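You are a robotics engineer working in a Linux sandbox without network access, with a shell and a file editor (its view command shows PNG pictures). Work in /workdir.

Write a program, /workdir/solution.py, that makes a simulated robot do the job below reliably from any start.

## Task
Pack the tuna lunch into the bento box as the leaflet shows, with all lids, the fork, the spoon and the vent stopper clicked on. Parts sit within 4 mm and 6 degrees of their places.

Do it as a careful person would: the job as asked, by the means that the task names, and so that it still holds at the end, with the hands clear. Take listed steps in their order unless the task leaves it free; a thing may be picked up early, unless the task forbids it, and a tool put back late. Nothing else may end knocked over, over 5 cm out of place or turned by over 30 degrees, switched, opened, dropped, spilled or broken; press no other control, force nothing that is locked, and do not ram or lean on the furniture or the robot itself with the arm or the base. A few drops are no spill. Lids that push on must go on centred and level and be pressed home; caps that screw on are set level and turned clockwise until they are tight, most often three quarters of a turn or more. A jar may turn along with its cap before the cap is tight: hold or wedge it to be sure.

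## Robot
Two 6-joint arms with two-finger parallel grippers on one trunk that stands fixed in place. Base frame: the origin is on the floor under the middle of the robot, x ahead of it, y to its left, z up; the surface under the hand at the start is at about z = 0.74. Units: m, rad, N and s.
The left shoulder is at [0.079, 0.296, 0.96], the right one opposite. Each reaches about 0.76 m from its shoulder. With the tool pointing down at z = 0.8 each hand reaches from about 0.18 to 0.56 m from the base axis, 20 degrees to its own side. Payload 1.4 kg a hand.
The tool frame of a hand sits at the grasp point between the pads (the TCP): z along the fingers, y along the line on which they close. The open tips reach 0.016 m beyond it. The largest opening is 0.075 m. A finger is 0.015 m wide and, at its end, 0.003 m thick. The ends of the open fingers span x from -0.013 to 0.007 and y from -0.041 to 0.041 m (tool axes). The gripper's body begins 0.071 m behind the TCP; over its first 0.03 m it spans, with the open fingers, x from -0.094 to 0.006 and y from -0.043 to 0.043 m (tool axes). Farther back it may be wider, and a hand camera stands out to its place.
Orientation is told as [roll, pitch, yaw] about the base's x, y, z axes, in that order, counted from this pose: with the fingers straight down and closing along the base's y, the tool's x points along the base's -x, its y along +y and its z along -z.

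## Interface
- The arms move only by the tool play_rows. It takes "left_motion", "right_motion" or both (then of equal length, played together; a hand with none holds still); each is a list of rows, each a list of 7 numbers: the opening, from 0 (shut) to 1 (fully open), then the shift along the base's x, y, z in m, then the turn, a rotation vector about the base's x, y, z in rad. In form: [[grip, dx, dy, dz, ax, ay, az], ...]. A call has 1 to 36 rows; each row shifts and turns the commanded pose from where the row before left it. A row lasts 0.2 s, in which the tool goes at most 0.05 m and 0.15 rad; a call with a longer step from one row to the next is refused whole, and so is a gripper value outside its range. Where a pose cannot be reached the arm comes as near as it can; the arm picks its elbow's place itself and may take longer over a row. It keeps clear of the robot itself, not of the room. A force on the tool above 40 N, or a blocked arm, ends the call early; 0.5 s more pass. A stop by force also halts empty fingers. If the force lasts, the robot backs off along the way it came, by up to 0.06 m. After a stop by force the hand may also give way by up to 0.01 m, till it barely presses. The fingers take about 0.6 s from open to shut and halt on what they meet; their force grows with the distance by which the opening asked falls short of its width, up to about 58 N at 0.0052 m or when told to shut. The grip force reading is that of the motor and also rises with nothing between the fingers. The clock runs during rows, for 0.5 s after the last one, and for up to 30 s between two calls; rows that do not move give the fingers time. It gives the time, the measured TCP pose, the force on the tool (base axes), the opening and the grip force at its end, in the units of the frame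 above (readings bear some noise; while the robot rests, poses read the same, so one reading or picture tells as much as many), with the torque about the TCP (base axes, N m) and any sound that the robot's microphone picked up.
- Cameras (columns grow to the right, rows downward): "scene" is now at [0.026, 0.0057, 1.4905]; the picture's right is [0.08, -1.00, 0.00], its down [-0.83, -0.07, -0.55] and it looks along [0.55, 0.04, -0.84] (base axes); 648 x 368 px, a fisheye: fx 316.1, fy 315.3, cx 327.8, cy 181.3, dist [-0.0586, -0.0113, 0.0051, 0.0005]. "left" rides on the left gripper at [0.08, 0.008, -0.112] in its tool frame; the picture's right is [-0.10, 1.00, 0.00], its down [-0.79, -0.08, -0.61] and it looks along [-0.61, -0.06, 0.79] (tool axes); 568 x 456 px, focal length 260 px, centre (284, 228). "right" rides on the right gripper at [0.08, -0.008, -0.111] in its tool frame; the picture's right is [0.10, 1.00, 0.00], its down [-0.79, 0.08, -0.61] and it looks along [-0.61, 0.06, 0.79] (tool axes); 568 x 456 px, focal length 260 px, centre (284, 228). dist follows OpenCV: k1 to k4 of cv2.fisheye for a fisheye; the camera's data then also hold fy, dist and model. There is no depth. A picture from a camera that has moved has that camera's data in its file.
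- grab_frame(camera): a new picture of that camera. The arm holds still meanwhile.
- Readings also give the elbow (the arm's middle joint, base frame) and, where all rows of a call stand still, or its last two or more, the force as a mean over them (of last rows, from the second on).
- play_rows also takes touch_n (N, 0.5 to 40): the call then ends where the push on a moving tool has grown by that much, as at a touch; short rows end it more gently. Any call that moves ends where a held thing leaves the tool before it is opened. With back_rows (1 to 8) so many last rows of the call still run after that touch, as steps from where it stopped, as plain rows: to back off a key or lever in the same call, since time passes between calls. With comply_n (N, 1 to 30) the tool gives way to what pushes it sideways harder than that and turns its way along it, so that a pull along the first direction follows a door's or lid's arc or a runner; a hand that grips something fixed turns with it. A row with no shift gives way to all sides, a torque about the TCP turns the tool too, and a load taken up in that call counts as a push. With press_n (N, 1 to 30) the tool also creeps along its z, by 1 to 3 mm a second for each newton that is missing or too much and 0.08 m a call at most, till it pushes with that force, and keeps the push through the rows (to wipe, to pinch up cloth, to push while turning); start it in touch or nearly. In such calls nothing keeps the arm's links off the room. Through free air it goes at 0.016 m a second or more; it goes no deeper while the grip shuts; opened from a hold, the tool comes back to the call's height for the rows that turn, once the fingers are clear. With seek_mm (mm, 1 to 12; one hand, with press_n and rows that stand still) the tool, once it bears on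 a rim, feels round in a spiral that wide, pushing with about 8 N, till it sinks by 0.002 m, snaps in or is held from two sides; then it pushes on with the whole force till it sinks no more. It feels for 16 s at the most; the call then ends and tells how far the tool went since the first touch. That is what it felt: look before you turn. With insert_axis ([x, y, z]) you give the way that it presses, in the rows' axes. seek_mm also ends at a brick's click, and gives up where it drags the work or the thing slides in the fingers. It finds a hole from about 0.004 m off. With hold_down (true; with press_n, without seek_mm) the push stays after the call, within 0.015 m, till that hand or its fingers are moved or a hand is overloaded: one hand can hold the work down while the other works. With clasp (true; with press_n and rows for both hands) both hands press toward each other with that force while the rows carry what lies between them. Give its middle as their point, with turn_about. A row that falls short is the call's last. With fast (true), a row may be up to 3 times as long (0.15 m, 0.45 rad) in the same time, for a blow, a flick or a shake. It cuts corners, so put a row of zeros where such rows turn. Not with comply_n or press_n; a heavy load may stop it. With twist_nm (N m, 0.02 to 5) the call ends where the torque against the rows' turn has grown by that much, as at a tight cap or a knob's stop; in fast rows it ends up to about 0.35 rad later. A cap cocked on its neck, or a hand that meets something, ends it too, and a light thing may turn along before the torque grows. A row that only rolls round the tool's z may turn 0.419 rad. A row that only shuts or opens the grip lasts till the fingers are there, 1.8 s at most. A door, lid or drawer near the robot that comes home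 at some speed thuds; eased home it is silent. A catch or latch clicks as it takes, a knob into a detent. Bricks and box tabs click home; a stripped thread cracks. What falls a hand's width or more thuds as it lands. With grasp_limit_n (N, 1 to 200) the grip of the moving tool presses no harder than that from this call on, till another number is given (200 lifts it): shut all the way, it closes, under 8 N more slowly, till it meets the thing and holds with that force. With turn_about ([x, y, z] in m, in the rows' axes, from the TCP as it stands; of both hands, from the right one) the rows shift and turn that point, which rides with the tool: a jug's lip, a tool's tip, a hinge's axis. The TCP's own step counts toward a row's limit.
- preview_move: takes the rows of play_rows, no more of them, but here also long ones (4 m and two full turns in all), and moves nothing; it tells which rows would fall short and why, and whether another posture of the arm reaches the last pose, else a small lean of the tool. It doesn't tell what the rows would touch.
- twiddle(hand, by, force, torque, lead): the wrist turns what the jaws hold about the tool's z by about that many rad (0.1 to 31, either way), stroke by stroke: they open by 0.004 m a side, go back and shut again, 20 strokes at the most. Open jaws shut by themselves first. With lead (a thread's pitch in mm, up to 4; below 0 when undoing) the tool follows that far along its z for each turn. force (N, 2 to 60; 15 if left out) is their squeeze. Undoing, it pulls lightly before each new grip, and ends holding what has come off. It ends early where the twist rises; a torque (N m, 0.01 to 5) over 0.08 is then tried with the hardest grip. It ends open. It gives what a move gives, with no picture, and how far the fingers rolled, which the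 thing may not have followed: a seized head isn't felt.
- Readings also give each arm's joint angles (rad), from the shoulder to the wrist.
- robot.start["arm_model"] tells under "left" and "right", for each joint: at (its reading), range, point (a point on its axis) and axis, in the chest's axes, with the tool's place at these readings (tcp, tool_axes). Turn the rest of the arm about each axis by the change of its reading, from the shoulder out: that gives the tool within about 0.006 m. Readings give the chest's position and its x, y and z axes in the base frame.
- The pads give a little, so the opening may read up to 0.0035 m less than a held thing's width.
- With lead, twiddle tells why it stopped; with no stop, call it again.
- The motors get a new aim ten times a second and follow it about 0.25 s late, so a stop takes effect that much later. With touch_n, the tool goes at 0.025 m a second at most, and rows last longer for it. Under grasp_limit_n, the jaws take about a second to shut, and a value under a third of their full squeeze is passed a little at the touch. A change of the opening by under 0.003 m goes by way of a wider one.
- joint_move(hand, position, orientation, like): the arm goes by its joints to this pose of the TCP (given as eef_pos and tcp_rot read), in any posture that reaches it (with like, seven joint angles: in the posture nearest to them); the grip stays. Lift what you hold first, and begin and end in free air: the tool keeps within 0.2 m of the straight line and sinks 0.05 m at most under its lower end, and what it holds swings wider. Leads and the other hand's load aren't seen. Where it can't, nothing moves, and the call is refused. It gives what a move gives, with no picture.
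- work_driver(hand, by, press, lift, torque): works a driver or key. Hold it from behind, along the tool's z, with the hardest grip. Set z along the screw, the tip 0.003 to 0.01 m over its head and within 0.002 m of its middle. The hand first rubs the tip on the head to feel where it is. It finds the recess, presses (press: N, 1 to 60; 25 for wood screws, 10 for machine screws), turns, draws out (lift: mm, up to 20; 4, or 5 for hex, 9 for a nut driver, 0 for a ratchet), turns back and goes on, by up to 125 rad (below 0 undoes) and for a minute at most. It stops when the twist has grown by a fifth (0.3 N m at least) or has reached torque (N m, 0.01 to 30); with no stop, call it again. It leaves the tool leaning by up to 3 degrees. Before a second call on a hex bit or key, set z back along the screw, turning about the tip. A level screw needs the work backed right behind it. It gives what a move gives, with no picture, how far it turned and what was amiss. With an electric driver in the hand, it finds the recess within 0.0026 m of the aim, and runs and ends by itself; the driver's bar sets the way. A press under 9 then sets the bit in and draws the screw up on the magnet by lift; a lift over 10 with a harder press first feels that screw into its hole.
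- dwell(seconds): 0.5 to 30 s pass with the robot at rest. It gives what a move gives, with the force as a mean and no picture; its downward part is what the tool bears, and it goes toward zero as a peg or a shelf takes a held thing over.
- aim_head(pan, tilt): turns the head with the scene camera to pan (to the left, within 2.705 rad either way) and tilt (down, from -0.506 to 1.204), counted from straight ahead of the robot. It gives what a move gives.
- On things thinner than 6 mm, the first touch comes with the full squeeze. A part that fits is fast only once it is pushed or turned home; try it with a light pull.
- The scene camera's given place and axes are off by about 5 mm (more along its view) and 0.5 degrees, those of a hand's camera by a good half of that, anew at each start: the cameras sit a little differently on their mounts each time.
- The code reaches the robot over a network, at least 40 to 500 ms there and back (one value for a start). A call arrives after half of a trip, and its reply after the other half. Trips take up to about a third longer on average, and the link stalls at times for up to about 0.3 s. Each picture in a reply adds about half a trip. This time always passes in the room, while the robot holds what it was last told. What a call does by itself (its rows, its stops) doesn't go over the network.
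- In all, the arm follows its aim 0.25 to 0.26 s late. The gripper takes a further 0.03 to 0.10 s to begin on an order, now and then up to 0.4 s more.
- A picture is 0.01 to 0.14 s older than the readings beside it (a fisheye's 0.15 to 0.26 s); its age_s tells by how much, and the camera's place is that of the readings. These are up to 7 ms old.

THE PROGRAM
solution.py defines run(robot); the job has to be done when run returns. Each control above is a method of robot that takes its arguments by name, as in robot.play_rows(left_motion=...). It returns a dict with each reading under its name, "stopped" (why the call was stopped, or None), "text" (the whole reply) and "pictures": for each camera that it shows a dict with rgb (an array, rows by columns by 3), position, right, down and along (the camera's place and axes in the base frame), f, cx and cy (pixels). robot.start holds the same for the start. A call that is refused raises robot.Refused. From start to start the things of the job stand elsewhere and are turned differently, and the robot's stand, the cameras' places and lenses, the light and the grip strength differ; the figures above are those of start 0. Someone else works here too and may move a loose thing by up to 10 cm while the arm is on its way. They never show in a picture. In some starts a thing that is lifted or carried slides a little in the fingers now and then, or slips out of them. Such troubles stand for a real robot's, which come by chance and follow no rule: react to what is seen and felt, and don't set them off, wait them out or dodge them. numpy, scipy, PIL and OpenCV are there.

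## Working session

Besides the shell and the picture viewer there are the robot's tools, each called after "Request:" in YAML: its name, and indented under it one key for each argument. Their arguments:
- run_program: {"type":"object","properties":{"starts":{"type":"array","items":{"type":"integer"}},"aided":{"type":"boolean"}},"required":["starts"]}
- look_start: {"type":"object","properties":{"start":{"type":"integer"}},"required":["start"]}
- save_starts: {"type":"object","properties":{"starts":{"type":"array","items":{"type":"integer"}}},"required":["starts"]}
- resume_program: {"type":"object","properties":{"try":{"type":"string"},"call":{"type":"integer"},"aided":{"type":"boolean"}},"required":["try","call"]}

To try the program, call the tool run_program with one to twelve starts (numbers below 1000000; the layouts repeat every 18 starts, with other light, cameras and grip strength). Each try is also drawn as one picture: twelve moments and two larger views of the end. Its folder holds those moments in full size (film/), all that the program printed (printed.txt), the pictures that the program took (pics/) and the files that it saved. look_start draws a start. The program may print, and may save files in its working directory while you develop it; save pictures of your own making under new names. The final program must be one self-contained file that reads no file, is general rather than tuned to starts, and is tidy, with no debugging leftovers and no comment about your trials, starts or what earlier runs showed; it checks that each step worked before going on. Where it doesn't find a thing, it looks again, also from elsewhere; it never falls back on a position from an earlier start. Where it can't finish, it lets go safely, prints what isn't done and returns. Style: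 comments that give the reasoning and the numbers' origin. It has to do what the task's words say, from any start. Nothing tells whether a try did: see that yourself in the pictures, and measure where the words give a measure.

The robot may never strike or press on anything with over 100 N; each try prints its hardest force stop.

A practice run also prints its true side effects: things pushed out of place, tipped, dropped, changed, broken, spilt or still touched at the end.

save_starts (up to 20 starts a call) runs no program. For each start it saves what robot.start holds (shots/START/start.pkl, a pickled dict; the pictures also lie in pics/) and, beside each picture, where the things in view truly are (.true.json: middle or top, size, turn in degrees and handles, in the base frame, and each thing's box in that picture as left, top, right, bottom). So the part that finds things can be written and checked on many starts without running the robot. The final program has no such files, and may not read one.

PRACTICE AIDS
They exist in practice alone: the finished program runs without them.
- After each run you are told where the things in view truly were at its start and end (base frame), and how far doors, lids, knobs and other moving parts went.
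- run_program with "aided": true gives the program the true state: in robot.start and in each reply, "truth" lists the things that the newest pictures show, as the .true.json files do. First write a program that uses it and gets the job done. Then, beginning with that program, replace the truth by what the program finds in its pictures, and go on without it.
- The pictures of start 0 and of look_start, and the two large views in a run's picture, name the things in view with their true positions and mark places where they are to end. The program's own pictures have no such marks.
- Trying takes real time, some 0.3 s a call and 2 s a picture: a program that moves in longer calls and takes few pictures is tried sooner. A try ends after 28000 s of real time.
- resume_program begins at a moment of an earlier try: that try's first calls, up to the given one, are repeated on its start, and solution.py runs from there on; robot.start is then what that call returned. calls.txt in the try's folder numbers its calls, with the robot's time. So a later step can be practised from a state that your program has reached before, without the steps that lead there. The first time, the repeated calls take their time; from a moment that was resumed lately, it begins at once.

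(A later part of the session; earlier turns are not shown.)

```bash
cd /workdir; cat src/h_arm.py src/i_eyes.py
```

```text
# ---------------------------------------------------------------- moving one arm

class Trouble(Exception):
    """A step didn't go as planned, and is tried again."""


class Slipped(Trouble):
    """The part in hand has fallen."""


class OutOfTime(Exception):
    """The job has taken three times as long as it should, so more tries would hardly help."""


class Arm:
    """Leads one hand along true poses, making up for the soft joints' sag and friction."""

    FRICTION = np.array([0.11, 0.26, 0.2, 0.22, 0.18, 0.13]) * DEG  # most of the lag by which a joint trails
    STIFFNESS = np.array([75, 75, 75, 10, 10, 10])  # N m per rad, from pressing on the table
    TOUCH = 4.0  # N; in free air the upward force reads within 3 N of zero
    # Out of the scene camera's sight of the table; the right hand keeps away from the wall.
    PARKED = {"left": hand_pose((0.12, 0.58, 0.98), 1.35), "right": hand_pose((0.21, -0.41, 1.0), -0.75)}

    def __init__(self, robot, belief, hand):
        self.robot, self.belief, self.hand = robot, belief, hand
        self.kinematics = belief.kinematics[hand]
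        self.command = tool_reading(robot.start, hand)
        self.bias, self.way = np.zeros(6), np.zeros(6)
        self.gap = self.opening = min(robot.start[hand + "_finger_gap"], WIDEST)
        self.held, self.held_gap, self.parked, self.clicks, self.force = None, 0.0, False, 0, np.zeros(3)
        self.clock = 0.0

    def tool(self):
        return self.belief.tool(self.hand)

    def in_hand(self):
        return inv(self.tool()) @ self.belief.pose(self.held)

    def _note(self, reply):
        for hand in HANDS:
            self.belief.note_reading(hand, tool_reading(reply, hand))
        self.gap, self.force = reply[self.hand + "_finger_gap"], np.array(reply[self.hand + "_contact_force"])
        self.clicks += len(re.findall(r"heard:.*(snap|click)", reply["text"]))
        trace_reply(self, reply)
        self.clock = reply["time_s"]

    def _play(self, commands, rest=2, stride=0.045, **options):
        """Send commanded poses as rows, with some still rows at the end. Gives the reason of a stop."""
        self.parked, commands = False, [*commands, *commands[-1:] * rest]
        while commands:
            rows = []
            while commands and len(rows) < 36:
                step = difference(commands[0], self.command)
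                count = int(max(norm(step[:3]) / stride, norm(step[3:]) / 0.14)) + 1
                rows.append([self.opening / WIDEST, *map(float, step / count)])
                self.command = commands.pop(0) if count == 1 else moved(self.command, step / count)
            reply = self.robot.play_rows(**{self.hand + "_motion": rows}, **options)
            self._note(reply)
            stopped = reply["stopped"] or ("a pose was out of reach" if "out of reach" in reply["text"] else None)
            if stopped:
                self._regain_command(reply)
            if self.held and ("left the tool" in (stopped or "") or self.gap < self.held_gap - min(0.004, 0.6 * self.held_gap)):
                raise Slipped("it slipped out of the fingers")
            if stopped:
                return stopped
        return None

    def _regain_command(self, reply):
        """After a stop the robot's commanded pose is unknown; a move by the joints to where the arm is sets it."""
        arm = self.kinematics
        self.command = arm.chain(np.clip(self.belief.q[self.hand] + self.bias, arm.low + 0.01, arm.high - 0.01))[0]
        try:
            self._note(self.robot.joint_move(
                hand=self.hand, position=self.command[:3, 3].tolist(), like=list(reply[self.hand + "_joint angles"]),
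                orientation=Rotation.from_matrix(self.command[:3, :3] @ FINGERS_DOWN).as_euler("xyz").tolist()))
        except self.robot.Refused as refusal:
            trace("REFUSED", str(refusal))
            self.command = tool_reading(reply, self.hand)

    def yielding(self, q, push):
        """How far the joints give under a downward push (N) of the fingertips."""
        reached, axes, points = self.kinematics.chain(q)
        return -push * np.cross(axes, apply(reached, PAD) - points)[:, 2] / self.STIFFNESS

    def follow(self, tools, free=True, push=0.0, **options):
        """Go through true tool poses. In free air the error left at the end is learned as bias.

        A command straight below the hand would also shove sideways, as the joints yield unequally.
        So a push is made by leading each joint on by just as much as it yields.
        """
        arm, commands, q = self.kinematics, [], self.belief.q[self.hand]
        for T in tools:
            before, q = q, np.clip(arm.angles(self.belief.reading_for(self.hand, T))[0], arm.low + 0.01, arm.high - 0.01)
            self.way = np.clip(self.way + (q - before) / (0.2 * DEG), -1, 1)
            command = q + self.bias + self.FRICTION * self.way + self.yielding(q, push)
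            commands.append(arm.chain(np.clip(command, arm.low + 0.005, arm.high - 0.005))[0])
        stopped = self._play(commands, **options)
        trace_move(self, q, free, push)
        error = q - self.belief.q[self.hand]
        if free and not stopped and self.force[2] < self.TOUCH and np.abs(error).max() < 6 * DEG:
            # Small errors are half scatter, so they are learned by half only.
            self.bias = np.clip(self.bias + error * (0.5 + 0.4 * ramp(np.abs(error), 0.2 * DEG, 0.6 * DEG)), -0.1, 0.1)
        return stopped

    def line(self, T, step=0.015, start=None):
        start = self.tool() if start is None else start
        way = difference(T, start)
        count = int(max(norm(way[:3]) / step, norm(way[3:]) / (5 * step))) + 1
        return [moved(start, way * (k + 1) / count) for k in range(count)]

    def glide(self, T, **options):
        return self.follow(self.line(T, 0.012), **options)

    def nudge(self, T, **options):
        """A short, slow move."""
        return self.follow([T], **{"rest": 1, "stride": 0.005, **options})

    def aside(self, T, way=UP):
        """How far the hand is from the line through T along `way`."""
        miss = (self.tool() - T)[:3, 3]
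        return norm(miss - way * (miss @ way))

    def creep(self, T, distances, way=UP, within=0.7 * MM):
        """Near T in short steps. Going one way only, the joints keep the same friction, so it is learned."""
        for distance in distances:
            self.nudge(shifted(T, way * distance))
        for _ in range(3):
            if self.aside(T, way) > within and self.force @ way < self.TOUCH:
                self.nudge(shifted(T, way * distances[-1]))

    def feel(self, T, way=UP, near=1.2 * MM):
        """Go on to T where something may be in the way; gives how far the hand stays short of it.

        Friction alone can hold the hand back by 8 mm, so the command is led on until a force shows,
        or until the wrist gives way sideways, which it does by 2 mm for each newton when the hand leans.
        """
        lead, allowed = 0.0, self.aside(T, way) + 0.003
        for _ in range(8):
            stopped = self.nudge(shifted(T, -way * lead), free=False)
            short = (self.tool() - T)[:3, 3] @ way
            if stopped or short < near or self.force @ way > self.TOUCH or lead + short > 0.016 or self.aside(T, way) > allowed:
                break
            lead += np.clip(short, 0.003, 0.005)
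        return short

    def set_fingers(self, opening, force=None):
        self.opening = min(opening, WIDEST)
        self._play([self.command], 1, **({"grasp_limit_n": force} if force else {}))

    def bulk(self):
        """Points that enclose the hand and what it holds, in the tool frame."""
        points = gripper(max(self.gap, self.opening)).corners
        if self.held:
            points = np.vstack([points, apply(self.in_hand(), SHAPES[self.held].corners)])
        return points

    def room(self, T):
        return body_room(self.belief, self.hand, T, np.vstack([self.bulk(), gripper(max(self.gap, self.opening)).swollen]))

    def skeleton(self, tool):
        """Balls (middles and radii) along the arm, the hand and what it holds, with the hand at a pose."""
        joints = self.kinematics.chain(self.belief.reach(self.hand, tool)[0])[2]
        links = np.linspace(joints[1:4], joints[2:5], 6).reshape(-1, 3)
        points = gripper(self.gap).points[::4]
        if self.held:
            points = np.vstack([points, apply(self.in_hand(), SHAPES[self.held].edges[::8, :3])])
        return np.vstack([links, apply(tool, points)]), np.r_[np.full(len(links), 0.05), np.full(len(points), 0.005)]

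    def apart(self, tools, skeleton):
        """How near this arm comes to the other one on a way through these poses."""
        return min((cdist(points, skeleton[0]) - radii[:, None] - skeleton[1]).min() for points, radii in map(self.skeleton, tools))

    def _eased(self, T, least):
        """Draw a pose toward the shoulder until the joints have this much room, and then away from the robot's body."""
        inward = unit(np.r_[self.kinematics.foot[:2] - T[:2, 3], 0])
        trials = np.array([shifted(T, inward * k * 0.004) for k in range(25)])
        T = trials[np.argmax(self.belief.reach(self.hand, trials)[1] > least)]
        return shifted(T, [np.clip(BODY_MARGIN - self.room(T), 0, 0.015), 0, 0])

    def path(self, T, floor):
        """Rise till all that moves is above `floor`, swing round the shoulder, and come down to T."""
        arm, points = self.kinematics, self.bulk()

        def raised(P):
            P = shifted(P, UP * max(0, floor - apply(P, points)[:, 2].min()))
            for _ in range(14):
                if self.room(P) > BODY_MARGIN + 0.006:
                    break
                P = shifted(P, [0.005, 0, 0.005])
            return P

        start = self.tool()
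        A, B = raised(start), raised(T)
        (qa, qb), wrists = self.belief.reach(self.hand, np.array([A, B]))[0], [apply(P, -arm.tcp) - arm.foot for P in (A, B)]
        # The turn about the vertical goes the way that keeps the roll joint within its range.
        change = B[:3, :3] @ A[:3, :3].T
        about = np.arctan2(change[1, 0] - change[0, 1], change[0, 0] + change[1, 1])
        about += 2 * np.pi * np.round(((qb - qa) @ [1, 0, 0, 0, 0, -1] - about) / (2 * np.pi))
        tip = turn_vector(turn([0, 0, -about]) @ change)
        count = int(max(norm((B - A)[:3, 3]) / 0.03, abs(about) / 0.12, norm(tip) / 0.1, abs(qb[0] - qa[0]) / 0.08)) + 1
        path = self.line(A, 0.02) if norm((A - start)[:3, 3]) > 2 * MM else []
        for s in (np.arange(count) + 1) / count:
            R = turn([0, 0, s * about]) @ turn(s * tip) @ A[:3, :3]
            azimuth, out = qa[0] + s * (qb[0] - qa[0]), (1 - s) * norm(wrists[0][:2]) + s * norm(wrists[1][:2])
            p = arm.foot + out * np.array([np.cos(azimuth), np.sin(azimuth), 0]) + R @ arm.tcp
            path.append(raised(pose(R, (p[0], p[1], (1 - s) * A[2, 3] + s * B[2, 3]))))
        path += self.line(T, 0.015, B)
        least = min(0.07, *self.belief.reach(self.hand, np.array([start, T]))[1] - 0.005)
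        return [self._eased(P, max(least, 0.01)) for P in path[:-1]] + [T]

    def travel(self, T, floor, opening=None):
        """Go to a pose over everything. If the arm is stopped, it takes a higher way."""
        self.opening = self.opening if opening is None else min(opening, WIDEST)
        for higher in (0.0, 0.02, 0.05):
            stopped = self.follow(self.path(T, floor + higher), rest=3)
            if norm(difference(self.tool(), T) * [1, 1, 1, 0.2, 0.2, 0.2]) < (0.012 if stopped else 0.035):
                return
        raise Trouble("the arm didn't get there: " + (stopped or "it stays short"))


# ---------------------------------------------------------------- keeping track of the parts

# Parts that look alike from afar, and those whose two ends differ only in details.
LOOKALIKES = {a: b for pair in [("spoon", "fork"), *[(p, p + " lid") for p in POTS]] for a, b in (pair, pair[::-1])}
TWO_ENDED = ("box", "lid", "long divider", "spoon", "fork")
# The edges of a spoon fit a fork's thin tines fairly well, and those of a pot fit a lid, but not the reverse.
HEAD_START = {"fork": 6, **{p + " lid": 4 for p in POTS}}
# The plainest things are sought first and then blanked out, so that the harder ones can't be mistaken for them.
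SEARCH_ORDER = ["box", "lid", "ice pack", "tub lid", "crackers", *[p + " lid" for p in POTS], *POTS,
                "spoon", "fork", "long divider", "tub", "short divider", "stopper"]


def leeway(name, shift, tilt, yaw):
    """A covariance in the part's own axes. A round part's turn about its axis can't be seen, so it is held."""
    return spread(shift, [*np.broadcast_to(tilt, 2), 1e-3 if turns_of(name) == ROUND else yaw])


def print_share(view, name, T):
    """How much of the middle of a pack's top face is pale print, or None if that face isn't toward the camera."""
    shape = SHAPES[name]
    points = apply(T, [shape.high * [x, y, 1] for x in np.linspace(-0.55, 0.55, 25) for y in np.linspace(-0.25, 0.25, 9)])
    if unit(-T[:3, 3]) @ T[:3, 2] > 0.3:
        saturation = sample(view.hsv[..., 1], view.project(points)[None])
        return np.mean(saturation < np.percentile(saturation, 95) - 0.25)


Glimpse = collections.namedtuple("Glimpse", "view camera hiders")
Option = collections.namedtuple("Option", "merit score kind pose covariance")


class Eyes:
    """Finds parts from afar by their silhouettes, and measures them closely by their edges."""

    GOOD = 0.3  # share of a shape's edges that a right fit finds: 0.4 to 0.75; wrong ones stay near 0.2

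    def __init__(self, robot, belief, arms):
        self.robot, self.belief, self.arms, self.ground = robot, belief, arms, Ground()
        self.tints = {camera: colour_cast(picture) for camera, picture in robot.start["pictures"].items()}
        self.sure, self.fallen, self.wrong, self.views = set(), set(), collections.defaultdict(list), {}
        self.glimpses, self.last_seen, self.seen = {}, {}, set()
        for hand in HANDS:
            # The fingers in the first picture show how the camera sits on its mount.
            belief.shape[hand] = finger_shape(round(arms[hand].gap / MM, 1))
            self.views[hand] = View(robot.start["pictures"][hand], self.tints[hand])
            fit = Fit(self.views[hand], belief.shape[hand], *belief.covariance((hand, "camera"), hand))
            if fit.score > self.GOOD:
                belief.observe((hand, "camera"), hand, fit.T, fit.information * 0.1)

    def picture(self, camera):
        view = View(self.robot.grab_frame(camera=camera)["pictures"][camera], self.tints[camera])
        if camera == "scene":
            self.belief.head = view.given
        else:
            self.belief.note_reading(camera, view.given @ inv(self.belief.mount[camera]))
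            self.belief.note_posture(camera)
        return view

    def _search(self, view, camera, *without, fine=False):
        search = Search(view, self.belief.pose((camera, "camera")), fine)
        for name in set(self.belief.parent) - set(without):
            search.erase(SHAPES[name], self.belief.pose(name))
        return search

    def search(self, camera):
        """Take a picture and seek all parts whose place isn't known."""
        view = self.picture(camera)
        search = self._search(view, camera)
        self.ground.update(view, search.camera)
        for name in SEARCH_ORDER:
            if name not in self.belief.parent:
                ways = [np.eye(4)] + [stance(name, np.pi / 2, np.pi / 2)] * (name in self.fallen and name in DIVIDERS)
                score, T = search.find(name, self.wrong[name], TABLE + (0.014 if name in CUTLERY else 0.005), ways=ways)
                trace("search", camera, name, score, T)
                if score > 0.25:
                    search.erase(SHAPES[name], T)
                    self._start(name, T)

    def search_box(self):
        """Find the box anew in the head camera's picture, near where it was; by its lid, once that is on."""
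        view, belief = self.picture("scene"), self.belief
        name = "lid" if belief.parent.get("lid") == "box" else "box"
        before = belief.pose(name)
        score, T = Search(view, belief.pose(("scene", "camera"))).find(name, height=before[2, 3], near=before[:3, 3])
        trace("search_box", score, T, before)
        if score > 0.1:
            T = T @ flat(yaw=np.pi * (abs(wrap(yaw_of(T) - yaw_of(before))) > np.pi / 2))
            self._start("box", T @ inv(before) @ belief.pose("box"))

    def _start(self, name, T):
        self.glimpses.pop(name, None)
        if name == "box":  # it stands flat on the table, which is what levels the whole estimate
            self.belief.put(name, SHAPES[name], flat(*T[:2, 3], TABLE, yaw_of(T)), leeway(name, [0.008, 0.008, 5e-4], 0.002, 0.04))
        elif name in DIVIDERS:
            self.belief.put(name, SHAPES[name], T, spread([0.01, 0.01, 0.005], [0.05, 0.02, 0.05]))
        else:  # it may lie on a board's edge, leaning by 20 degrees or so
            tilt = 0.04 if name in ("lid", *CUTLERY) else 0.17
            self.belief.put(name, SHAPES[name], T, leeway(name, [0.01, 0.01, 0.007], tilt, 0.1))

    def lose(self, name, wrong=False):
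        if wrong:
            self.wrong[name].append(self.belief.pose(name)[:3, 3])
        elif name in self.belief.parent:
            self.last_seen[name] = np.r_[self.belief.pose(name)[:2, 3], TABLE]
        self.belief.forget(name)
        self.sure.discard(name)

    def look(self, hand, *wanted, also=(), margin=8):
        """Take a picture with a hand's camera and measure what it shows. True if all wanted parts are seen.

        `margin` is the lead over its rivals that a part's first fit needs in order to be believed.
        """
        view, belief, seen = self.picture(hand), self.belief, set()
        self.seen = seen
        camera = inv(belief.pose((hand, "camera")))
        spare = []
        for name in set(belief.parent) - {"box", "stopper", *wanted, *self.fallen}:
            points = apply(camera @ belief.pose(name), SHAPES[name].corners)
            if name not in self.sure and view.holds(view.project(points)).all() and norm(points.mean(0)) < 0.3:
                spare.append((norm(points.mean(0)), name))
        names = ["box"] * ("box" not in wanted and "box" in self.sure and "lid" not in wanted)
        for name in [*names, *also, *wanted, *[name for _, name in sorted(spare)[:2]]]:
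            if name in self.sure:
                seen |= {name} if self._track(view, hand, name, name in wanted) else set()
            elif name in belief.parent and self._identify(view, hand, name, name in wanted, margin if name in wanted else 15):
                seen.add(name)
        self.ground.update(view, belief.pose((hand, "camera")))
        trace_look(self, view, hand, wanted, seen)
        return seen >= set(wanted)

    def _hiders(self, hand, *without, tool=None):
        """The grippers and all other parts, in the frame of a hand's camera; with `tool`, from that pose."""
        belief = self.belief
        camera = inv(belief.pose((hand, "camera")))
        there = camera if tool is None else camera @ belief.pose(hand) @ inv(tool)
        things = [(SHAPES[n], (camera if belief.parent[n] == hand else there) @ belief.pose(n))
                  for n in belief.parent if n not in without]
        for other, arm in self.arms.items():
            if other == hand or arm.held:
                T = (camera if other == hand else there) @ belief.pose(other)
                things += [(finger_shape(round(arm.gap / MM)), T)] + [(BODY, T)] * (other != hand)
        return things

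    def camera_at(self, hand, tool):
        return tool @ inv(self.belief.pose(hand)) @ self.belief.pose((hand, "camera"))

    def shown(self, hand, tool, name):
        """The length of a part's edges that the hand's camera would see from a pose."""
        seen = inv(self.camera_at(hand, tool)) @ self.belief.pose(name)
        return visible_edges(self.views[hand], SHAPES[name], seen, self._hiders(hand, name, tool=tool))["weight"].sum() * 3 * MM

    def in_sight(self, hand, tool, points):
        """Which of these points the hand's camera would see from a pose, and from near enough."""
        seen = apply(inv(self.camera_at(hand, tool)), points)
        shown = (seen[:, 2] > 0.05) & (norm(seen) < 0.42) & self.views[hand].holds(self.views[hand].project(seen), 25)
        rays = seen[shown]
        shown[shown] = np.isinf(cast(self._hiders(hand, tool=tool), 0 * rays, unit(rays), norm(rays))[0])
        return shown

    def _take(self, hand, name, fit):
        # Neighbouring edge points share their errors, and the model itself is good to 0.3 mm only.
        error = np.linalg.inv(fit.information * 0.15 + np.eye(6) * 1e-3) + spread(0.3 * MM, 0.002)
        if turns_of(name) == ROUND:
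            error[3:, 3:] += np.outer(fit.T[:3, 2], fit.T[:3, 2]) * 10
        self.belief.observe((hand, "camera"), name, fit.T, np.linalg.inv(error))

    def _track(self, view, hand, name, wanted):
        """Measure a part that is known already. If it has shifted, blame the part and not the arm."""
        belief, hiders = self.belief, self._hiders(hand, name)
        T, covariance = belief.covariance((hand, "camera"), name)
        fit = Fit(view, SHAPES[name], T, covariance + spread(0.5 * MM, 0.002), hiders)
        trace("track", name, fit.score, fit.length, getattr(fit, "surprise", 0))
        if fit.length < (0.01 if wanted else 0.15):
            return False
        if fit.score < self.GOOD + 0.08 or fit.surprise > 3.5:
            held, starts = belief.parent[name] in HANDS, [T]
            slack = (leeway(name, 0.005, 0.12, 0.06) if held else
                     leeway(name, [0.006, 0.006, 0], 0, 0.05) if name == "box" else leeway(name, 0.005, 0.05, 0.1))
            if held and fit.score < self.GOOD + 0.08:
                # It may have slid down between the pads by 2 cm, or swung about them.
                camera = inv(belief.pose((hand, "camera")))
                tool = camera @ belief.pose(belief.parent[name])
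                starts += [shifted(T, camera[:3, 2] * -by) for by in (0.009, 0.018)]
                starts += [twist(np.r_[0, 0, 0, tool[:3, 1] * by], apply(tool, PAD)) @ T for by in (-0.3, 0.3)]
            axes = np.kron(np.eye(2), T[:3, :3])
            start, other = max(((S, Fit(view, SHAPES[name], S, covariance + axes @ slack @ axes.T, hiders)) for S in starts),
                               key=lambda o: o[1].merit - 2 * (o[0] is not T))
            trace("again", name, other.score, other.length, start is not T)
            if other.score > max(fit.score + 0.06 * (fit.surprise < 3.5) - 0.02, self.GOOD):
                belief.loosen(name, slack * (1 if start is T else 9))
                fit = other
        if fit.score > self.GOOD:
            self._take(hand, name, fit)
        return fit.score > self.GOOD

    def _judge(self, kind, T, covariance, glimpses):
        """Fit a guess to one picture after another. The covariance is in the base's axes."""
        merit, scores = 0.0, []
        for view, camera, hiders in glimpses:
            axes = np.kron(np.eye(2), camera[:3, :3].T)
            fit = Fit(view, SHAPES[kind], inv(camera) @ T, axes @ covariance @ axes.T, hiders)
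            scores.append(fit.score)
            merit += max(fit.merit, 0) + HEAD_START.get(kind, 0)
            if fit.score > self.GOOD:
                T = camera @ fit.T
                covariance = np.linalg.inv(np.linalg.inv(covariance) + 0.1 * axes.T @ fit.information @ axes) + spread(MM, 0.01)
                share = print_share(view, kind, fit.T) if kind in ("ice pack", "crackers") else None
                merit += 0 if share is None else 150 * (min(share, 0.2) - 0.08)
        merit += 2 * (np.abs(np.sin(2 * tilt_of(T))) < 0.4)  # things mostly come to rest on a face
        return Option(merit, scores[0], kind, T, covariance)

    def _identify(self, view, hand, name, wanted, margin):
        """Close looks at a new part: which of two lookalikes is it, which way up and which way round?"""
        belief, shape, guess = self.belief, SHAPES[name], self.belief.pose(name)
        search = self._search(view, hand, name, LOOKALIKES.get(name), fine=name == "stopper")
        glimpses, earlier = self.glimpses.pop(name, ([], []))
        glimpses = [Glimpse(view, search.camera, self._hiders(hand, name)), *glimpses[:2]]
        axes = np.kron(np.eye(2), search.camera[:3, :3])
        covariance = axes @ belief.covariance((hand, "camera"), name)[1] @ axes.T
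        place, level = apply(guess, shape.middle * [0, 0, 1]), max(apply(guess, shape.corners)[:, 2].min(), TABLE)
        options = [self._judge(o.kind, o.pose, o.covariance + spread(2 * MM, 0.03), glimpses) for o in earlier]
        for kind in {name, LOOKALIKES.get(name, name)} - self.sure:
            for k in range(1 + (name in TWO_ENDED)):
                T = flat(*place[:2], level, yaw_of(guess) + k * np.pi)
                T = search.match(SHAPES[kind], T, 22)[1] if shape.radius < 0.07 else T
                options.append(self._judge(kind, T, covariance, glimpses))
        if wanted and name != "box" and (name in self.fallen or name == "stopper" or max(o.score for o in options) < 0.45):
            # In the box it may lie on top of other things, so its distance is in doubt.
            raised = "box" in belief.parent and SHAPES["box"].distance(apply(inv(belief.pose("box")), [[*place[:2], TABLE]])) < 0.03
            ray = np.r_[unit(place - search.camera[:3, 3]), 0, 0, 0]
            covariance = spread(3 * MM, 0.12) + np.outer(ray, ray) * (0.015 if raised else 0.008) ** 2
            for T in search.tumbled(name, place, TABLE + np.array([0.005, 0.035, 0.065][:3 if raised else 1])):
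                options += [self._judge(name, B, covariance, glimpses) for B in flips(name, T)]
        options.sort(key=lambda o: -o.merit)
        options = [o for k, o in enumerate(options) if not any(
            o.kind == p.kind and alike(o.kind, o.pose, p.pose, 0.5) for p in options[:k])]
        trace("identify", name, [(o.kind[-4:], round(tilt_of(o.pose) / DEG), round(o.score, 2), round(o.merit, 1)) for o in options[:5]])
        best, lead = options[0], options[0].merit - max([o.merit for o in options[1:]], default=-99)
        if best.score < self.GOOD + 0.08 or lead < margin * min(shape.radius / 0.025, 1):
            if wanted:
                self.glimpses = {name: (glimpses, options[:4])}
            return False
        if best.kind != name:
            if best.kind in belief.parent:
                self._start(name, belief.pose(best.kind))
            else:
                self.lose(name)
        self._start(best.kind, best.pose)
        self.sure.add(best.kind)
        fit = Fit(view, SHAPES[best.kind], inv(search.camera) @ best.pose, axes.T @ best.covariance @ axes, glimpses[0].hiders)
        if fit.score > self.GOOD:
            self._take(hand, best.kind, fit)
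        self.rest_on_ground(best.kind)
        return best.kind == name

    def rest_on_ground(self, name):
        """A part that seems to stand or lie about level on the table or a board does so exactly."""
        shape, T = SHAPES[name], self.belief.pose(name)
        middle, tilt = apply(T, shape.middle), np.round(tilt_of(T) / (np.pi / 2)) * np.pi / 2
        if name in ("box", *CUTLERY, *DIVIDERS) or abs(tilt_of(T) - tilt) > 0.5 * DEG + 0.002 / shape.radius:
            return
        T = twist(np.r_[0, 0, 0, unit(np.cross(UP, T[:3, 2])) * (tilt - tilt_of(T))], middle) @ T
        foot = apply(T, shape.corners)[:, 2].min()
        level = TABLE + 0.01 * (foot > TABLE + 0.005)
        known = abs(foot - level) < 0.003 and abs(self.ground.height(middle) - level) < 0.005
        information = np.diag([0, 0, known / 1e-3, 100, 100, 0]) ** 2
        information[3:, 3:] -= 1e4 * np.sin(tilt) ** 2 * np.outer(T[:3, 2], T[:3, 2])  # on its side it may have rolled
        self.belief.observe(None, name, shifted(T, UP * (level - foot)), information)
```

```bash
cd /workdir; cat src/f_grasp.py src/g_plan.py
```

```text
# ---------------------------------------------------------------- the gripper's bulk, and the ways to hold each part

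WIDEST = 75 * MM
# A finger, in mm of the tool frame: z, how far it flares toward -x there, and its thickness.
FINGER = ((16, -6, 3.1), (0, -22, 5.6), (-20, -39, 10.9), (-35, -62, 17), (-42, -94, 20), (-60, -94, 20))
# Body, motor, camera bracket and camera as ranges of x, y and z.
BULK = (((-94, 6), (-43, 43), (-101, -57)), ((-74, -14), (-30, 30), (-200, -101)),
        ((-14, 70), (-16, 16), (-135, -105)), ((64, 92), (-21, 21), (-130, -96)))


BODY = Shape(*[Solid(DARK, oblong(np.ptp(x) / 2, np.ptp(y) / 2, at=(np.mean(x), 0)), *z, weight=0) for x, y, z in BULK])


class Gripper:
    """Convex pieces that enclose the gripper at an opening given in mm."""

    def __init__(self, gap):
        pieces = [[(x, side * (gap / 2 + y), z) for z, flare, thick in pair for x in (5.3, flare) for y in (0, thick)]
                  for side in (-1, 1) for pair in itertools.pairwise(FINGER)]
        pieces = np.array(pieces + [list(itertools.product(*ranges)) for ranges in BULK]) * MM
        self.planes = np.float32([np.unique(np.round(ConvexHull(p).equations, 6), axis=0)[:6] for p in pieces])
        self.corners = np.unique(pieces.reshape(-1, 3), axis=0)
        self.hull = self.corners[ConvexHull(self.corners).vertices]
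        shares = np.linspace(0, 1, 5)[:, None]
        self.points = np.unique(np.vstack([p[i] + shares * (p[i ^ bit] - p[i]) for p in pieces
                                           for i in range(8) for bit in (1, 2, 4)]).round(5), axis=0)
        # The robot itself reckons with a gripper that is up to 6 mm wider on each side.
        self.swollen = self.points + np.outer(np.sign(self.points[:, 1]) * ramp(np.abs(self.points[:, 1]), 0.021, 0.04), [0, 0.006, 0])

    def distance(self, points):
        """About how far points, given in the tool frame, lie from the gripper."""
        planes = self.planes.reshape(-1, 4)
        outside = np.float32(points) @ planes[:, :3].T + planes[:, 3]
        return outside.reshape(*outside.shape[:-1], len(self.planes), 6).max(-1).min(-1)

    def clearance(self, tool, things):
        """The least distance to any of these (shape, pose), counted up to 20 mm."""
        least, middle = 0.02, apply(tool, [0, 0, -0.07])
        for shape, T in things:
            if norm(apply(T, shape.middle) - middle) < shape.radius + 0.16:
                points = apply(inv(tool) @ T, shape.edges[:, :3])
                points = points[(points[:, 2] < 0.03) & (np.abs(points[:, 1]) < 0.075) & (np.abs(points[:, 0]) < 0.11)]
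                least = min(least, self.distance(points).min(initial=1))
                points = apply(inv(T) @ tool, self.points)
                points = points[((points > shape.low - 0.01) & (points < shape.high + 0.01)).all(1)]
                least = min(least, shape.distance(points).min() if len(points) else 1)
        return least


@functools.lru_cache(maxsize=64)
def _gripper(gap):
    return Gripper(gap)


def gripper(gap):
    return _gripper(round(min(gap, WIDEST) / MM))


def room_clearance(points):
    """Distance from the robot's platform (its front at x = 0.167, its top at z = 0.89), the arms' feet and the wall."""
    x, y, z = np.moveaxis(points, -1, 0)
    platform = np.maximum(np.maximum(x - 0.167, z - 0.893), np.abs(y) - 0.41)
    feet = np.maximum(np.hypot(x - 0.079, np.abs(y) - 0.296) - 0.05, z - 1.0)
    return np.minimum(np.minimum(platform, feet), y - WALL)


BODY_MARGIN = 2.5 * MM


def body_room(belief, hand, tool, points):
    """How far points that ride on the tool are from the robot's body: truly, and by the readings, as the robot judges it."""
    return min(room_clearance(apply(T, points)).min() for T in (tool, belief.reading_for(hand, tool)))


# For each part: its width between the fingers; places along it to take it by; heights of the
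# fingertips above its bottom, the firmest first (all in mm); and the squeeze in N.
Hold = collections.namedtuple("Hold", "width places tips force")
HOLDS = {"long divider": Hold(3, (0, -35, 60, -70, 85, -105, 110), (28, 37), 50),
         "short divider": Hold(3, (0, -20, 20, -36, 36), (28, 38), 50),
         "ice pack": Hold(54, (0, -12, 12), (4, 7.5), 30),
         "tub": Hold(54, (0, -12, 12), (12, 19), 25),
         "tub lid": Hold(58.8, (0, -12, 12), (2, 3.5), 40),
         **{pot: Hold(39.4, (0,), (19, 25, 31), 25) for pot in POTS},
         **{pot + " lid": Hold(45.5, (0,), (2, 3.5), 40) for pot in POTS},
         "crackers": Hold(50, (0,), (22, 30), 20),
         "lid": Hold(13.6, (0, -15, 15), (15, 22), 50),
         "spoon": Hold(12, (-21, -12, -30), (0, 1.5), 45),
         "fork": Hold(12, (-21, -12, -30), (0, 1.5), 45),
         "stopper": Hold(15.6, (0,), (7, 9), 35)}
PAD = np.array([0, 0, 12 * MM])  # the middle of the fingertips' pads


def grasps(name):
    """Tool poses in the part's frame, closing along its y, and what speaks against each of them.

    Of grasps that the part's symmetry turns into each other only one is listed.
    """
    hold, poses, costs = HOLDS[name], [], []
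    fingers = gripper(hold.width * MM + 2 * MM)
    tips = fingers.corners[fingers.corners[:, 2] >= 0]
    leans = range(-30, 91, 15) if name in DIVIDERS else range(-30, 71, 10)
    for yaw in (0, np.pi) if turns_of(name) == 1 or name in DIVIDERS else (0,):
        for place, (k, tip), lean in itertools.product(hold.places, enumerate(hold.tips), leans):
            T = hand_pose((place * MM, 0, 0), yaw, lean * DEG) @ flat(*-PAD)
            T = shifted(T, UP * (tip * MM - apply(T, tips)[:, 2].min()))
            # The fingers are to miss ribs and the like also if they land 10 mm off.
            if fingers.clearance(T, [(SHAPES[name], flat(x * 5 * MM)) for x in range(-2, 3) if not x or name in DIVIDERS]) > 0.2 * MM:
                poses.append(T)
                costs.append(0.3 * k + abs(place - hold.places[0]) / (150 if name in DIVIDERS else 50)
                             + 0.6 * (lean * DEG) ** 2 + 0.1 * abs(lean * DEG))
    if name in (*POTS, "stopper"):
        # To be stood up again, a thing that has fallen over is taken across its axis from any side.
        for lean, back in itertools.product([*range(-180, -30, 10), *range(80, 180, 10)], (0, 2.5 * MM)):
            poses.append(hand_pose((0, 0, (hold.tips[0] + 3.5) * MM), 0, lean * DEG) @ flat(*-PAD - UP * back))
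            costs.append(0.8 + 100 * back)
    return np.array(poses), np.array(costs)


@functools.lru_cache(maxsize=2)
def shared_holds(name):
    """For each two grasps of a divider, 0 if both hands fit on it at once and infinity if not."""
    poses, hand = grasps(name)[0], gripper(20 * MM)
    points = hand.points[hand.points[:, 1] >= 0]  # both hands are symmetric about the plate
    gaps = np.array([hand.distance(points @ (inv(T) @ poses)[:, :3, :3].transpose(0, 2, 1)
                                   + (inv(T) @ poses)[:, None, :3, 3]).min(1) for T in poses])
    gaps = np.minimum(gaps, gaps.T)
    return np.float32(np.where(gaps > 0.015, np.clip(1 - gaps / 0.05, 0, 1), np.inf))


# ---------------------------------------------------------------- planning the way of one part to its seat

FROM, SEAT, PUT_DOWN, HAND_OVER = range(4)
Leg = collections.namedtuple("Leg", "hand grasp kind pose opening short")


class Route:
    """Finds the best grasps to take a part to its seat.

    One hand often can't do it alone, as the wrist's roll and the reach are limited. The part is
    then put down on a bare spot and taken anew; dividers, which can't stand, change hands in the
    air. Reach is worked out for all stops at once, collisions only for ways that look best.
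    """

    STOPOVER = 1.6  # the cost of one more grasp; a lean of 45 degrees costs about 0.45

    def __init__(self, belief, ground, name, shunned=()):
        self.belief, self.ground, self.name, self.shunned = belief, ground, name, shunned
        self.shape, self.width, self.seat = SHAPES[name], HOLDS[name].width * MM, SEATS[name]
        self.things = [(SHAPES[n], belief.pose(n)) for n in belief.parent if n != name]
        self.now = belief.pose(name)
        self.holder = belief.parent[name] if belief.parent[name] in HANDS else None
        self.grasps, self.doubts = grasps(name)
        if self.holder:
            self.grasps = np.r_[self.grasps, [inv(self.now) @ belief.pose(self.holder)]]
            self.doubts = np.r_[self.doubts, 0]
        self.spins = [flat(yaw=2 * np.pi * k / self.seat.turns) for k in range(self.seat.turns)]

    def find(self):
        """The legs of the best way: from the pick (unless it is held) to the seat. None if there is none."""
        goal = self.belief.pose(self.seat.base) @ self.seat.pose
        stops = [(FROM, [(self.now @ spin, 0.0) for spin in self.spins]), (SEAT, [(goal @ s, 0.0) for s in self.spins])]
        cost, legs = self._best(stops)
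        if cost > self.STOPOVER + 0.6:
            stops += self._stopovers()
            cost, legs = self._best(stops)
        if legs is None and not self.holder:
            stops[0] = (FROM, self._askew())
            cost, legs = self._best(stops)
        self.cost = cost
        return legs

    def _askew(self):
        """At the edge of the reach the fingers may come in turned; the part falls into line as they shut."""
        about = apply(self.now, self.shape.middle)
        axis = self.now[:3, 0 if self.name in DIVIDERS else 2]
        return [(twist(np.r_[0, 0, 0, axis * angle * DEG], about) @ self.now @ spin, abs(angle) / 10)
                for angle in range(-30, 31, 5) for spin in self.spins]

    def _stopovers(self):
        yaws, name = np.arange(24) * np.pi / 12, self.name
        if name in DIVIDERS:
            return [(HAND_OVER, [(flat(x, y, TABLE + 0.16, yaw), 0.0)])
                    for x in (0.3, 0.38, 0.46) for y in (-0.08, 0.0, 0.08) for yaw in yaws]
        if name == "lid":  # it is too large for the table, but lies well across the box's rim
            box = self.belief.pose("box")
            return [(PUT_DOWN, [(box @ flat(0, 0, SHAPES["box"].high[2], yaw), 0.2 * abs(np.cos(yaw)))])
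                    for yaw in yaws if abs(np.sin(yaw)) > 0.4]
        ways = [[(stance(name), 0.0)]]
        if tilt_of(self.now) > 50 * DEG and name in (*POTS, "stopper"):
            # Let go with a small lean, it falls upright. Only the stopper may be laid on its side.
            lean = (12 if name == "stopper" else 25) * DEG
            ways[0] += [(stance(name, s * lean * k / 2), 0.3 * k) for s in (-1, 1) for k in (1, 2)]
            if name == "stopper":
                ways += [[(stance(name, np.pi / 2 + a * DEG), abs(a) / 20) for a in (-10, 0, 10)]] * 24
        free, stops = self.ground.free_spots(self.things), []
        outline = self.shape.solids[0].edges[::3, :3] if len(self.shape.solids) == 1 else self.shape.corners
        for spot in self._spots(free):
            for k, way in enumerate(ways):
                for yaw in yaws[:24 // self.seat.turns] if k == 0 else yaws[k - 1:k]:
                    T = flat(*spot, yaw)
                    room = self.ground.at(free, apply(T, np.vstack([outline, outline / 2]))).min()
                    if room > 0.005:
                        spins = self.spins if k == 0 else self.spins[:1]
                        stops.append((PUT_DOWN, [(T @ spin @ lie, cost + 0.5 * np.exp(-room / 0.012))
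                                                 for spin in spins for lie, cost in way]))
        return stops

    def _spots(self, free):
        """The roomiest point of each 45 mm square, nearest first to where the part has to pass."""
        spots, size = [], 15
        for i, j in itertools.product(range(30, 150, size), range(130, 470, size)):
            cell = np.unravel_index(np.argmax(np.minimum(free[i:i + size, j:j + size], 0.08)), (size, size))
            if free[i + cell[0], j + cell[1]] > self.width / 2 + 0.005:
                spot = self.ground.points[i + cell[0], j + cell[1]]
                spots.append(np.r_[spot[:2], self.ground.height(spot)])
        side = 0.0 if self.name not in ("spoon", "fork", "stopper") else 0.2
        return sorted(spots, key=lambda p: norm((p[:2] - [0.3, side]) * [0.7, 1]))[:8 if self.name == "stopper" else 30]

    def _reach_costs(self, hand, poses, kinds):
        """Costs (grasps x poses) from the joints' room and the tilt, infinite where it plainly can't be done."""
        tools = poses[None] @ self.grasps[:, None]
        costs = np.full(tools.shape[:2], np.inf, np.float32)
        k = np.nonzero(tools[..., 2, 2] < 0.1)
        for lift in (0.0, 1.0):
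            raised = tools[k]
            raised[:, 2, 3] += lift * np.array([0.03, self.seat.entry + 0.015, 0.02, 0.0])[kinds[k[1]]]
            q, room = self.belief.reach(hand, raised)
            # With the elbow bent by under 15 degrees, its friction reads as 40 N on the tool and stops the arm.
            strain = 0.7 * np.exp(-room / 0.1) + 1.5 * ramp(q[:, 2], 23 * DEG, 12 * DEG)
            costs[k] = np.where(room > 0.025, np.maximum(strain, costs[k] if lift else 0), np.inf)
            k = tuple(index[room > 0.025] for index in k)
        tools = tools[k]
        hull = gripper(self.width + 0.008).hull @ tools[:, :3, :3].transpose(0, 2, 1) + tools[:, None, :3, 3]
        near = room_clearance(hull).min(1)
        costs[k] += np.where((hull[..., 2].min(1) > TABLE - 0.003) & (near > BODY_MARGIN),
                             np.clip(1 - near / 0.03, 0, 1) + 0.3 * np.abs(tools[:, 2, 1]), np.inf)
        for other, tool, cost in self.shunned:  # tries that went wrong
            if other == hand:
                costs[k] += cost * (np.abs(tools - tool)[:, :3, :3].max((1, 2)) < 0.45) * (
                    norm((tools - tool)[:, :3, 3]) < 0.03)
        return costs

    def _collision_cost(self, hand, grasp, T, kind):
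        """What the surroundings add to a stop's cost; how wide the fingers may open; how far above it to let go."""
        tool = T @ self.grasps[grasp]
        if kind == HAND_OVER:
            return 0.0, self.width + 0.017, 0
        reading = self.belief.reading_for(hand, tool)
        if self.belief.kinematics[hand].angles(reading)[1] < 0.017:
            return np.inf, 0, 0
        itself = [(self.shape, self.now if kind == FROM else T)]
        # Where the hand has no room, a part may be let go when it is half way down its guides.
        lifts = np.array([0, 0.25, 0.5]) * self.seat.entry if kind == SEAT and self.seat.entry > 0.02 else (0,)
        best = np.inf, 0, 0
        margins = (2.5, 1.5) if kind == SEAT else (16, 12, 9) if self.name in DIVIDERS else (9, 6, 4)
        for lift, margin in itertools.product(lifts, np.array(margins) * MM):
            opening, raised = min(self.width + 2 * margin, WIDEST), shifted(tool, UP * lift)
            hand_shape = gripper(opening)
            if min(room_clearance(apply(P, hand_shape.swollen)).min() for P in (tool, reading)) < BODY_MARGIN:
                continue
            corners = apply(raised, hand_shape.corners)
            above = corners[:, 2] - self.ground.height(corners)
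            tips = hand_shape.corners[:, 2] > 0.01
            if kind != SEAT:
                # Where the part itself lies, the map may not know the height.
                above = np.minimum(above, corners[:, 2] - apply(T, self.shape.corners)[:, 2].min() + 0.002 + tips * 0.002)
            gap = min(hand_shape.clearance(raised, self.things), (above + tips * 0.006).min(), above.min() * 8 + 0.004)
            own = hand_shape.clearance(tool, itself) if kind == FROM else margin
            if gap > 0.5 * MM and own > 1.5 * MM:
                cost = np.clip(1 - gap / 0.008, 0, 1) ** 2 + 40 * lift + np.clip(
                    1 - min(own, margin) / (2.5 * MM if kind == SEAT else 8 * MM), 0, 1)
                best = min(best, (cost, opening, lift))
                if gap > 0.005:
                    break
        return best

    def _best(self, stops):
        kinds = np.array([kind for kind, _ in stops])
        first = np.cumsum([0] + [len(variants) for _, variants in stops])
        poses = np.array([T for _, variants in stops for T, _ in variants])
        extra = np.float32([cost for _, variants in stops for _, cost in variants])
        costs = np.array([self._reach_costs(hand, poses, np.repeat(kinds, np.diff(first))) for hand in HANDS])
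        costs += extra + np.float32(self.doubts)[:, None] / 2
        if self.holder:
            costs[:, :, :first[1]] = np.inf
            costs[1 - HANDS.index(self.holder), -1] = np.inf
        best = np.minimum.reduceat(costs, first[:-1], axis=2)
        pairs, openings = self._pairs() if HAND_OVER in kinds else None, {}
        for _ in range(600):
            cost, path = self._cheapest(best, kinds, pairs)
            if path is None:
                break
            path = [(h, g, n, first[n] + np.argmin(costs[h, g, first[n]:first[n + 1]])) for h, g, n in path]
            if all(step in openings for step in path):
                return cost, [Leg(HANDS[h], self.grasps[g], kinds[n], poses[m], *openings[h, g, n, m])
                              for h, g, n, m in path]
            for h, g, n, m in set(path) - set(openings):
                more, *openings[h, g, n, m] = self._collision_cost(HANDS[h], g, poses[m], kinds[n])
                costs[h, g, m] += more
                best[h, g, n] = costs[h, g, first[n]:first[n + 1]].min()
        return np.inf, None

    def _pairs(self):
        pairs = shared_holds(self.name)
        if not self.holder:
            return pairs
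        like = np.argmin(norm((self.grasps[:-1] - self.grasps[-1])[:, :3].reshape(-1, 12) * ([1, 1, 1, 15] * 3)))
        pairs = np.pad(pairs, (0, 1), constant_values=np.inf)
        pairs[-1, :-1] = pairs[like, :-1]
        return pairs

    def _cheapest(self, best, kinds, pairs):
        """Shortest path over (hand, grasp, stop). values[k]: the cost to finish with k more grasps."""
        values, onward = [best[:, :, SEAT]], []
        for _ in range(3 if len(kinds) > 2 else 0):
            taken = best[:, :-1 if self.holder else None, 2:] + values[-1][:, :-1 if self.holder else None, None]
            if pairs is None:
                rest = np.broadcast_to(taken.min((0, 1)), best[:, :, 2:].shape)
            else:
                rest = np.array([(pairs[:, live, None] + taken[1 - h, live]).min(1, initial=np.inf) for h in (0, 1)
                                 for live in [np.flatnonzero(np.isfinite(taken[1 - h]).any(1))]])
            onward.append((taken, best[:, :, 2:] + rest + self.STOPOVER))
            values.append(onward[-1][1].min(2))
        begin = best[:, :, FROM].copy()
        if self.holder:
            begin[HANDS.index(self.holder), -1] = 0
        totals = np.array(values) + begin
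        if np.isinf(totals.min()):
            return np.inf, None
        level, h, g = np.unravel_index(np.argmin(totals), totals.shape)
        path = [] if self.holder else [(h, g, FROM)]
        for taken, given in onward[:level][::-1]:
            n = np.argmin(given[h, g])
            path.append((h, g, n + 2))
            if pairs is None:
                h, g = np.unravel_index(np.argmin(taken[:, :, n]), taken.shape[:2])
            else:
                h, g = 1 - h, np.argmin(pairs[g, :taken.shape[1]] + taken[1 - h, :, n])
            path.append((h, g, n + 2))
        return totals.min(), path + [(h, g, SEAT)]
```

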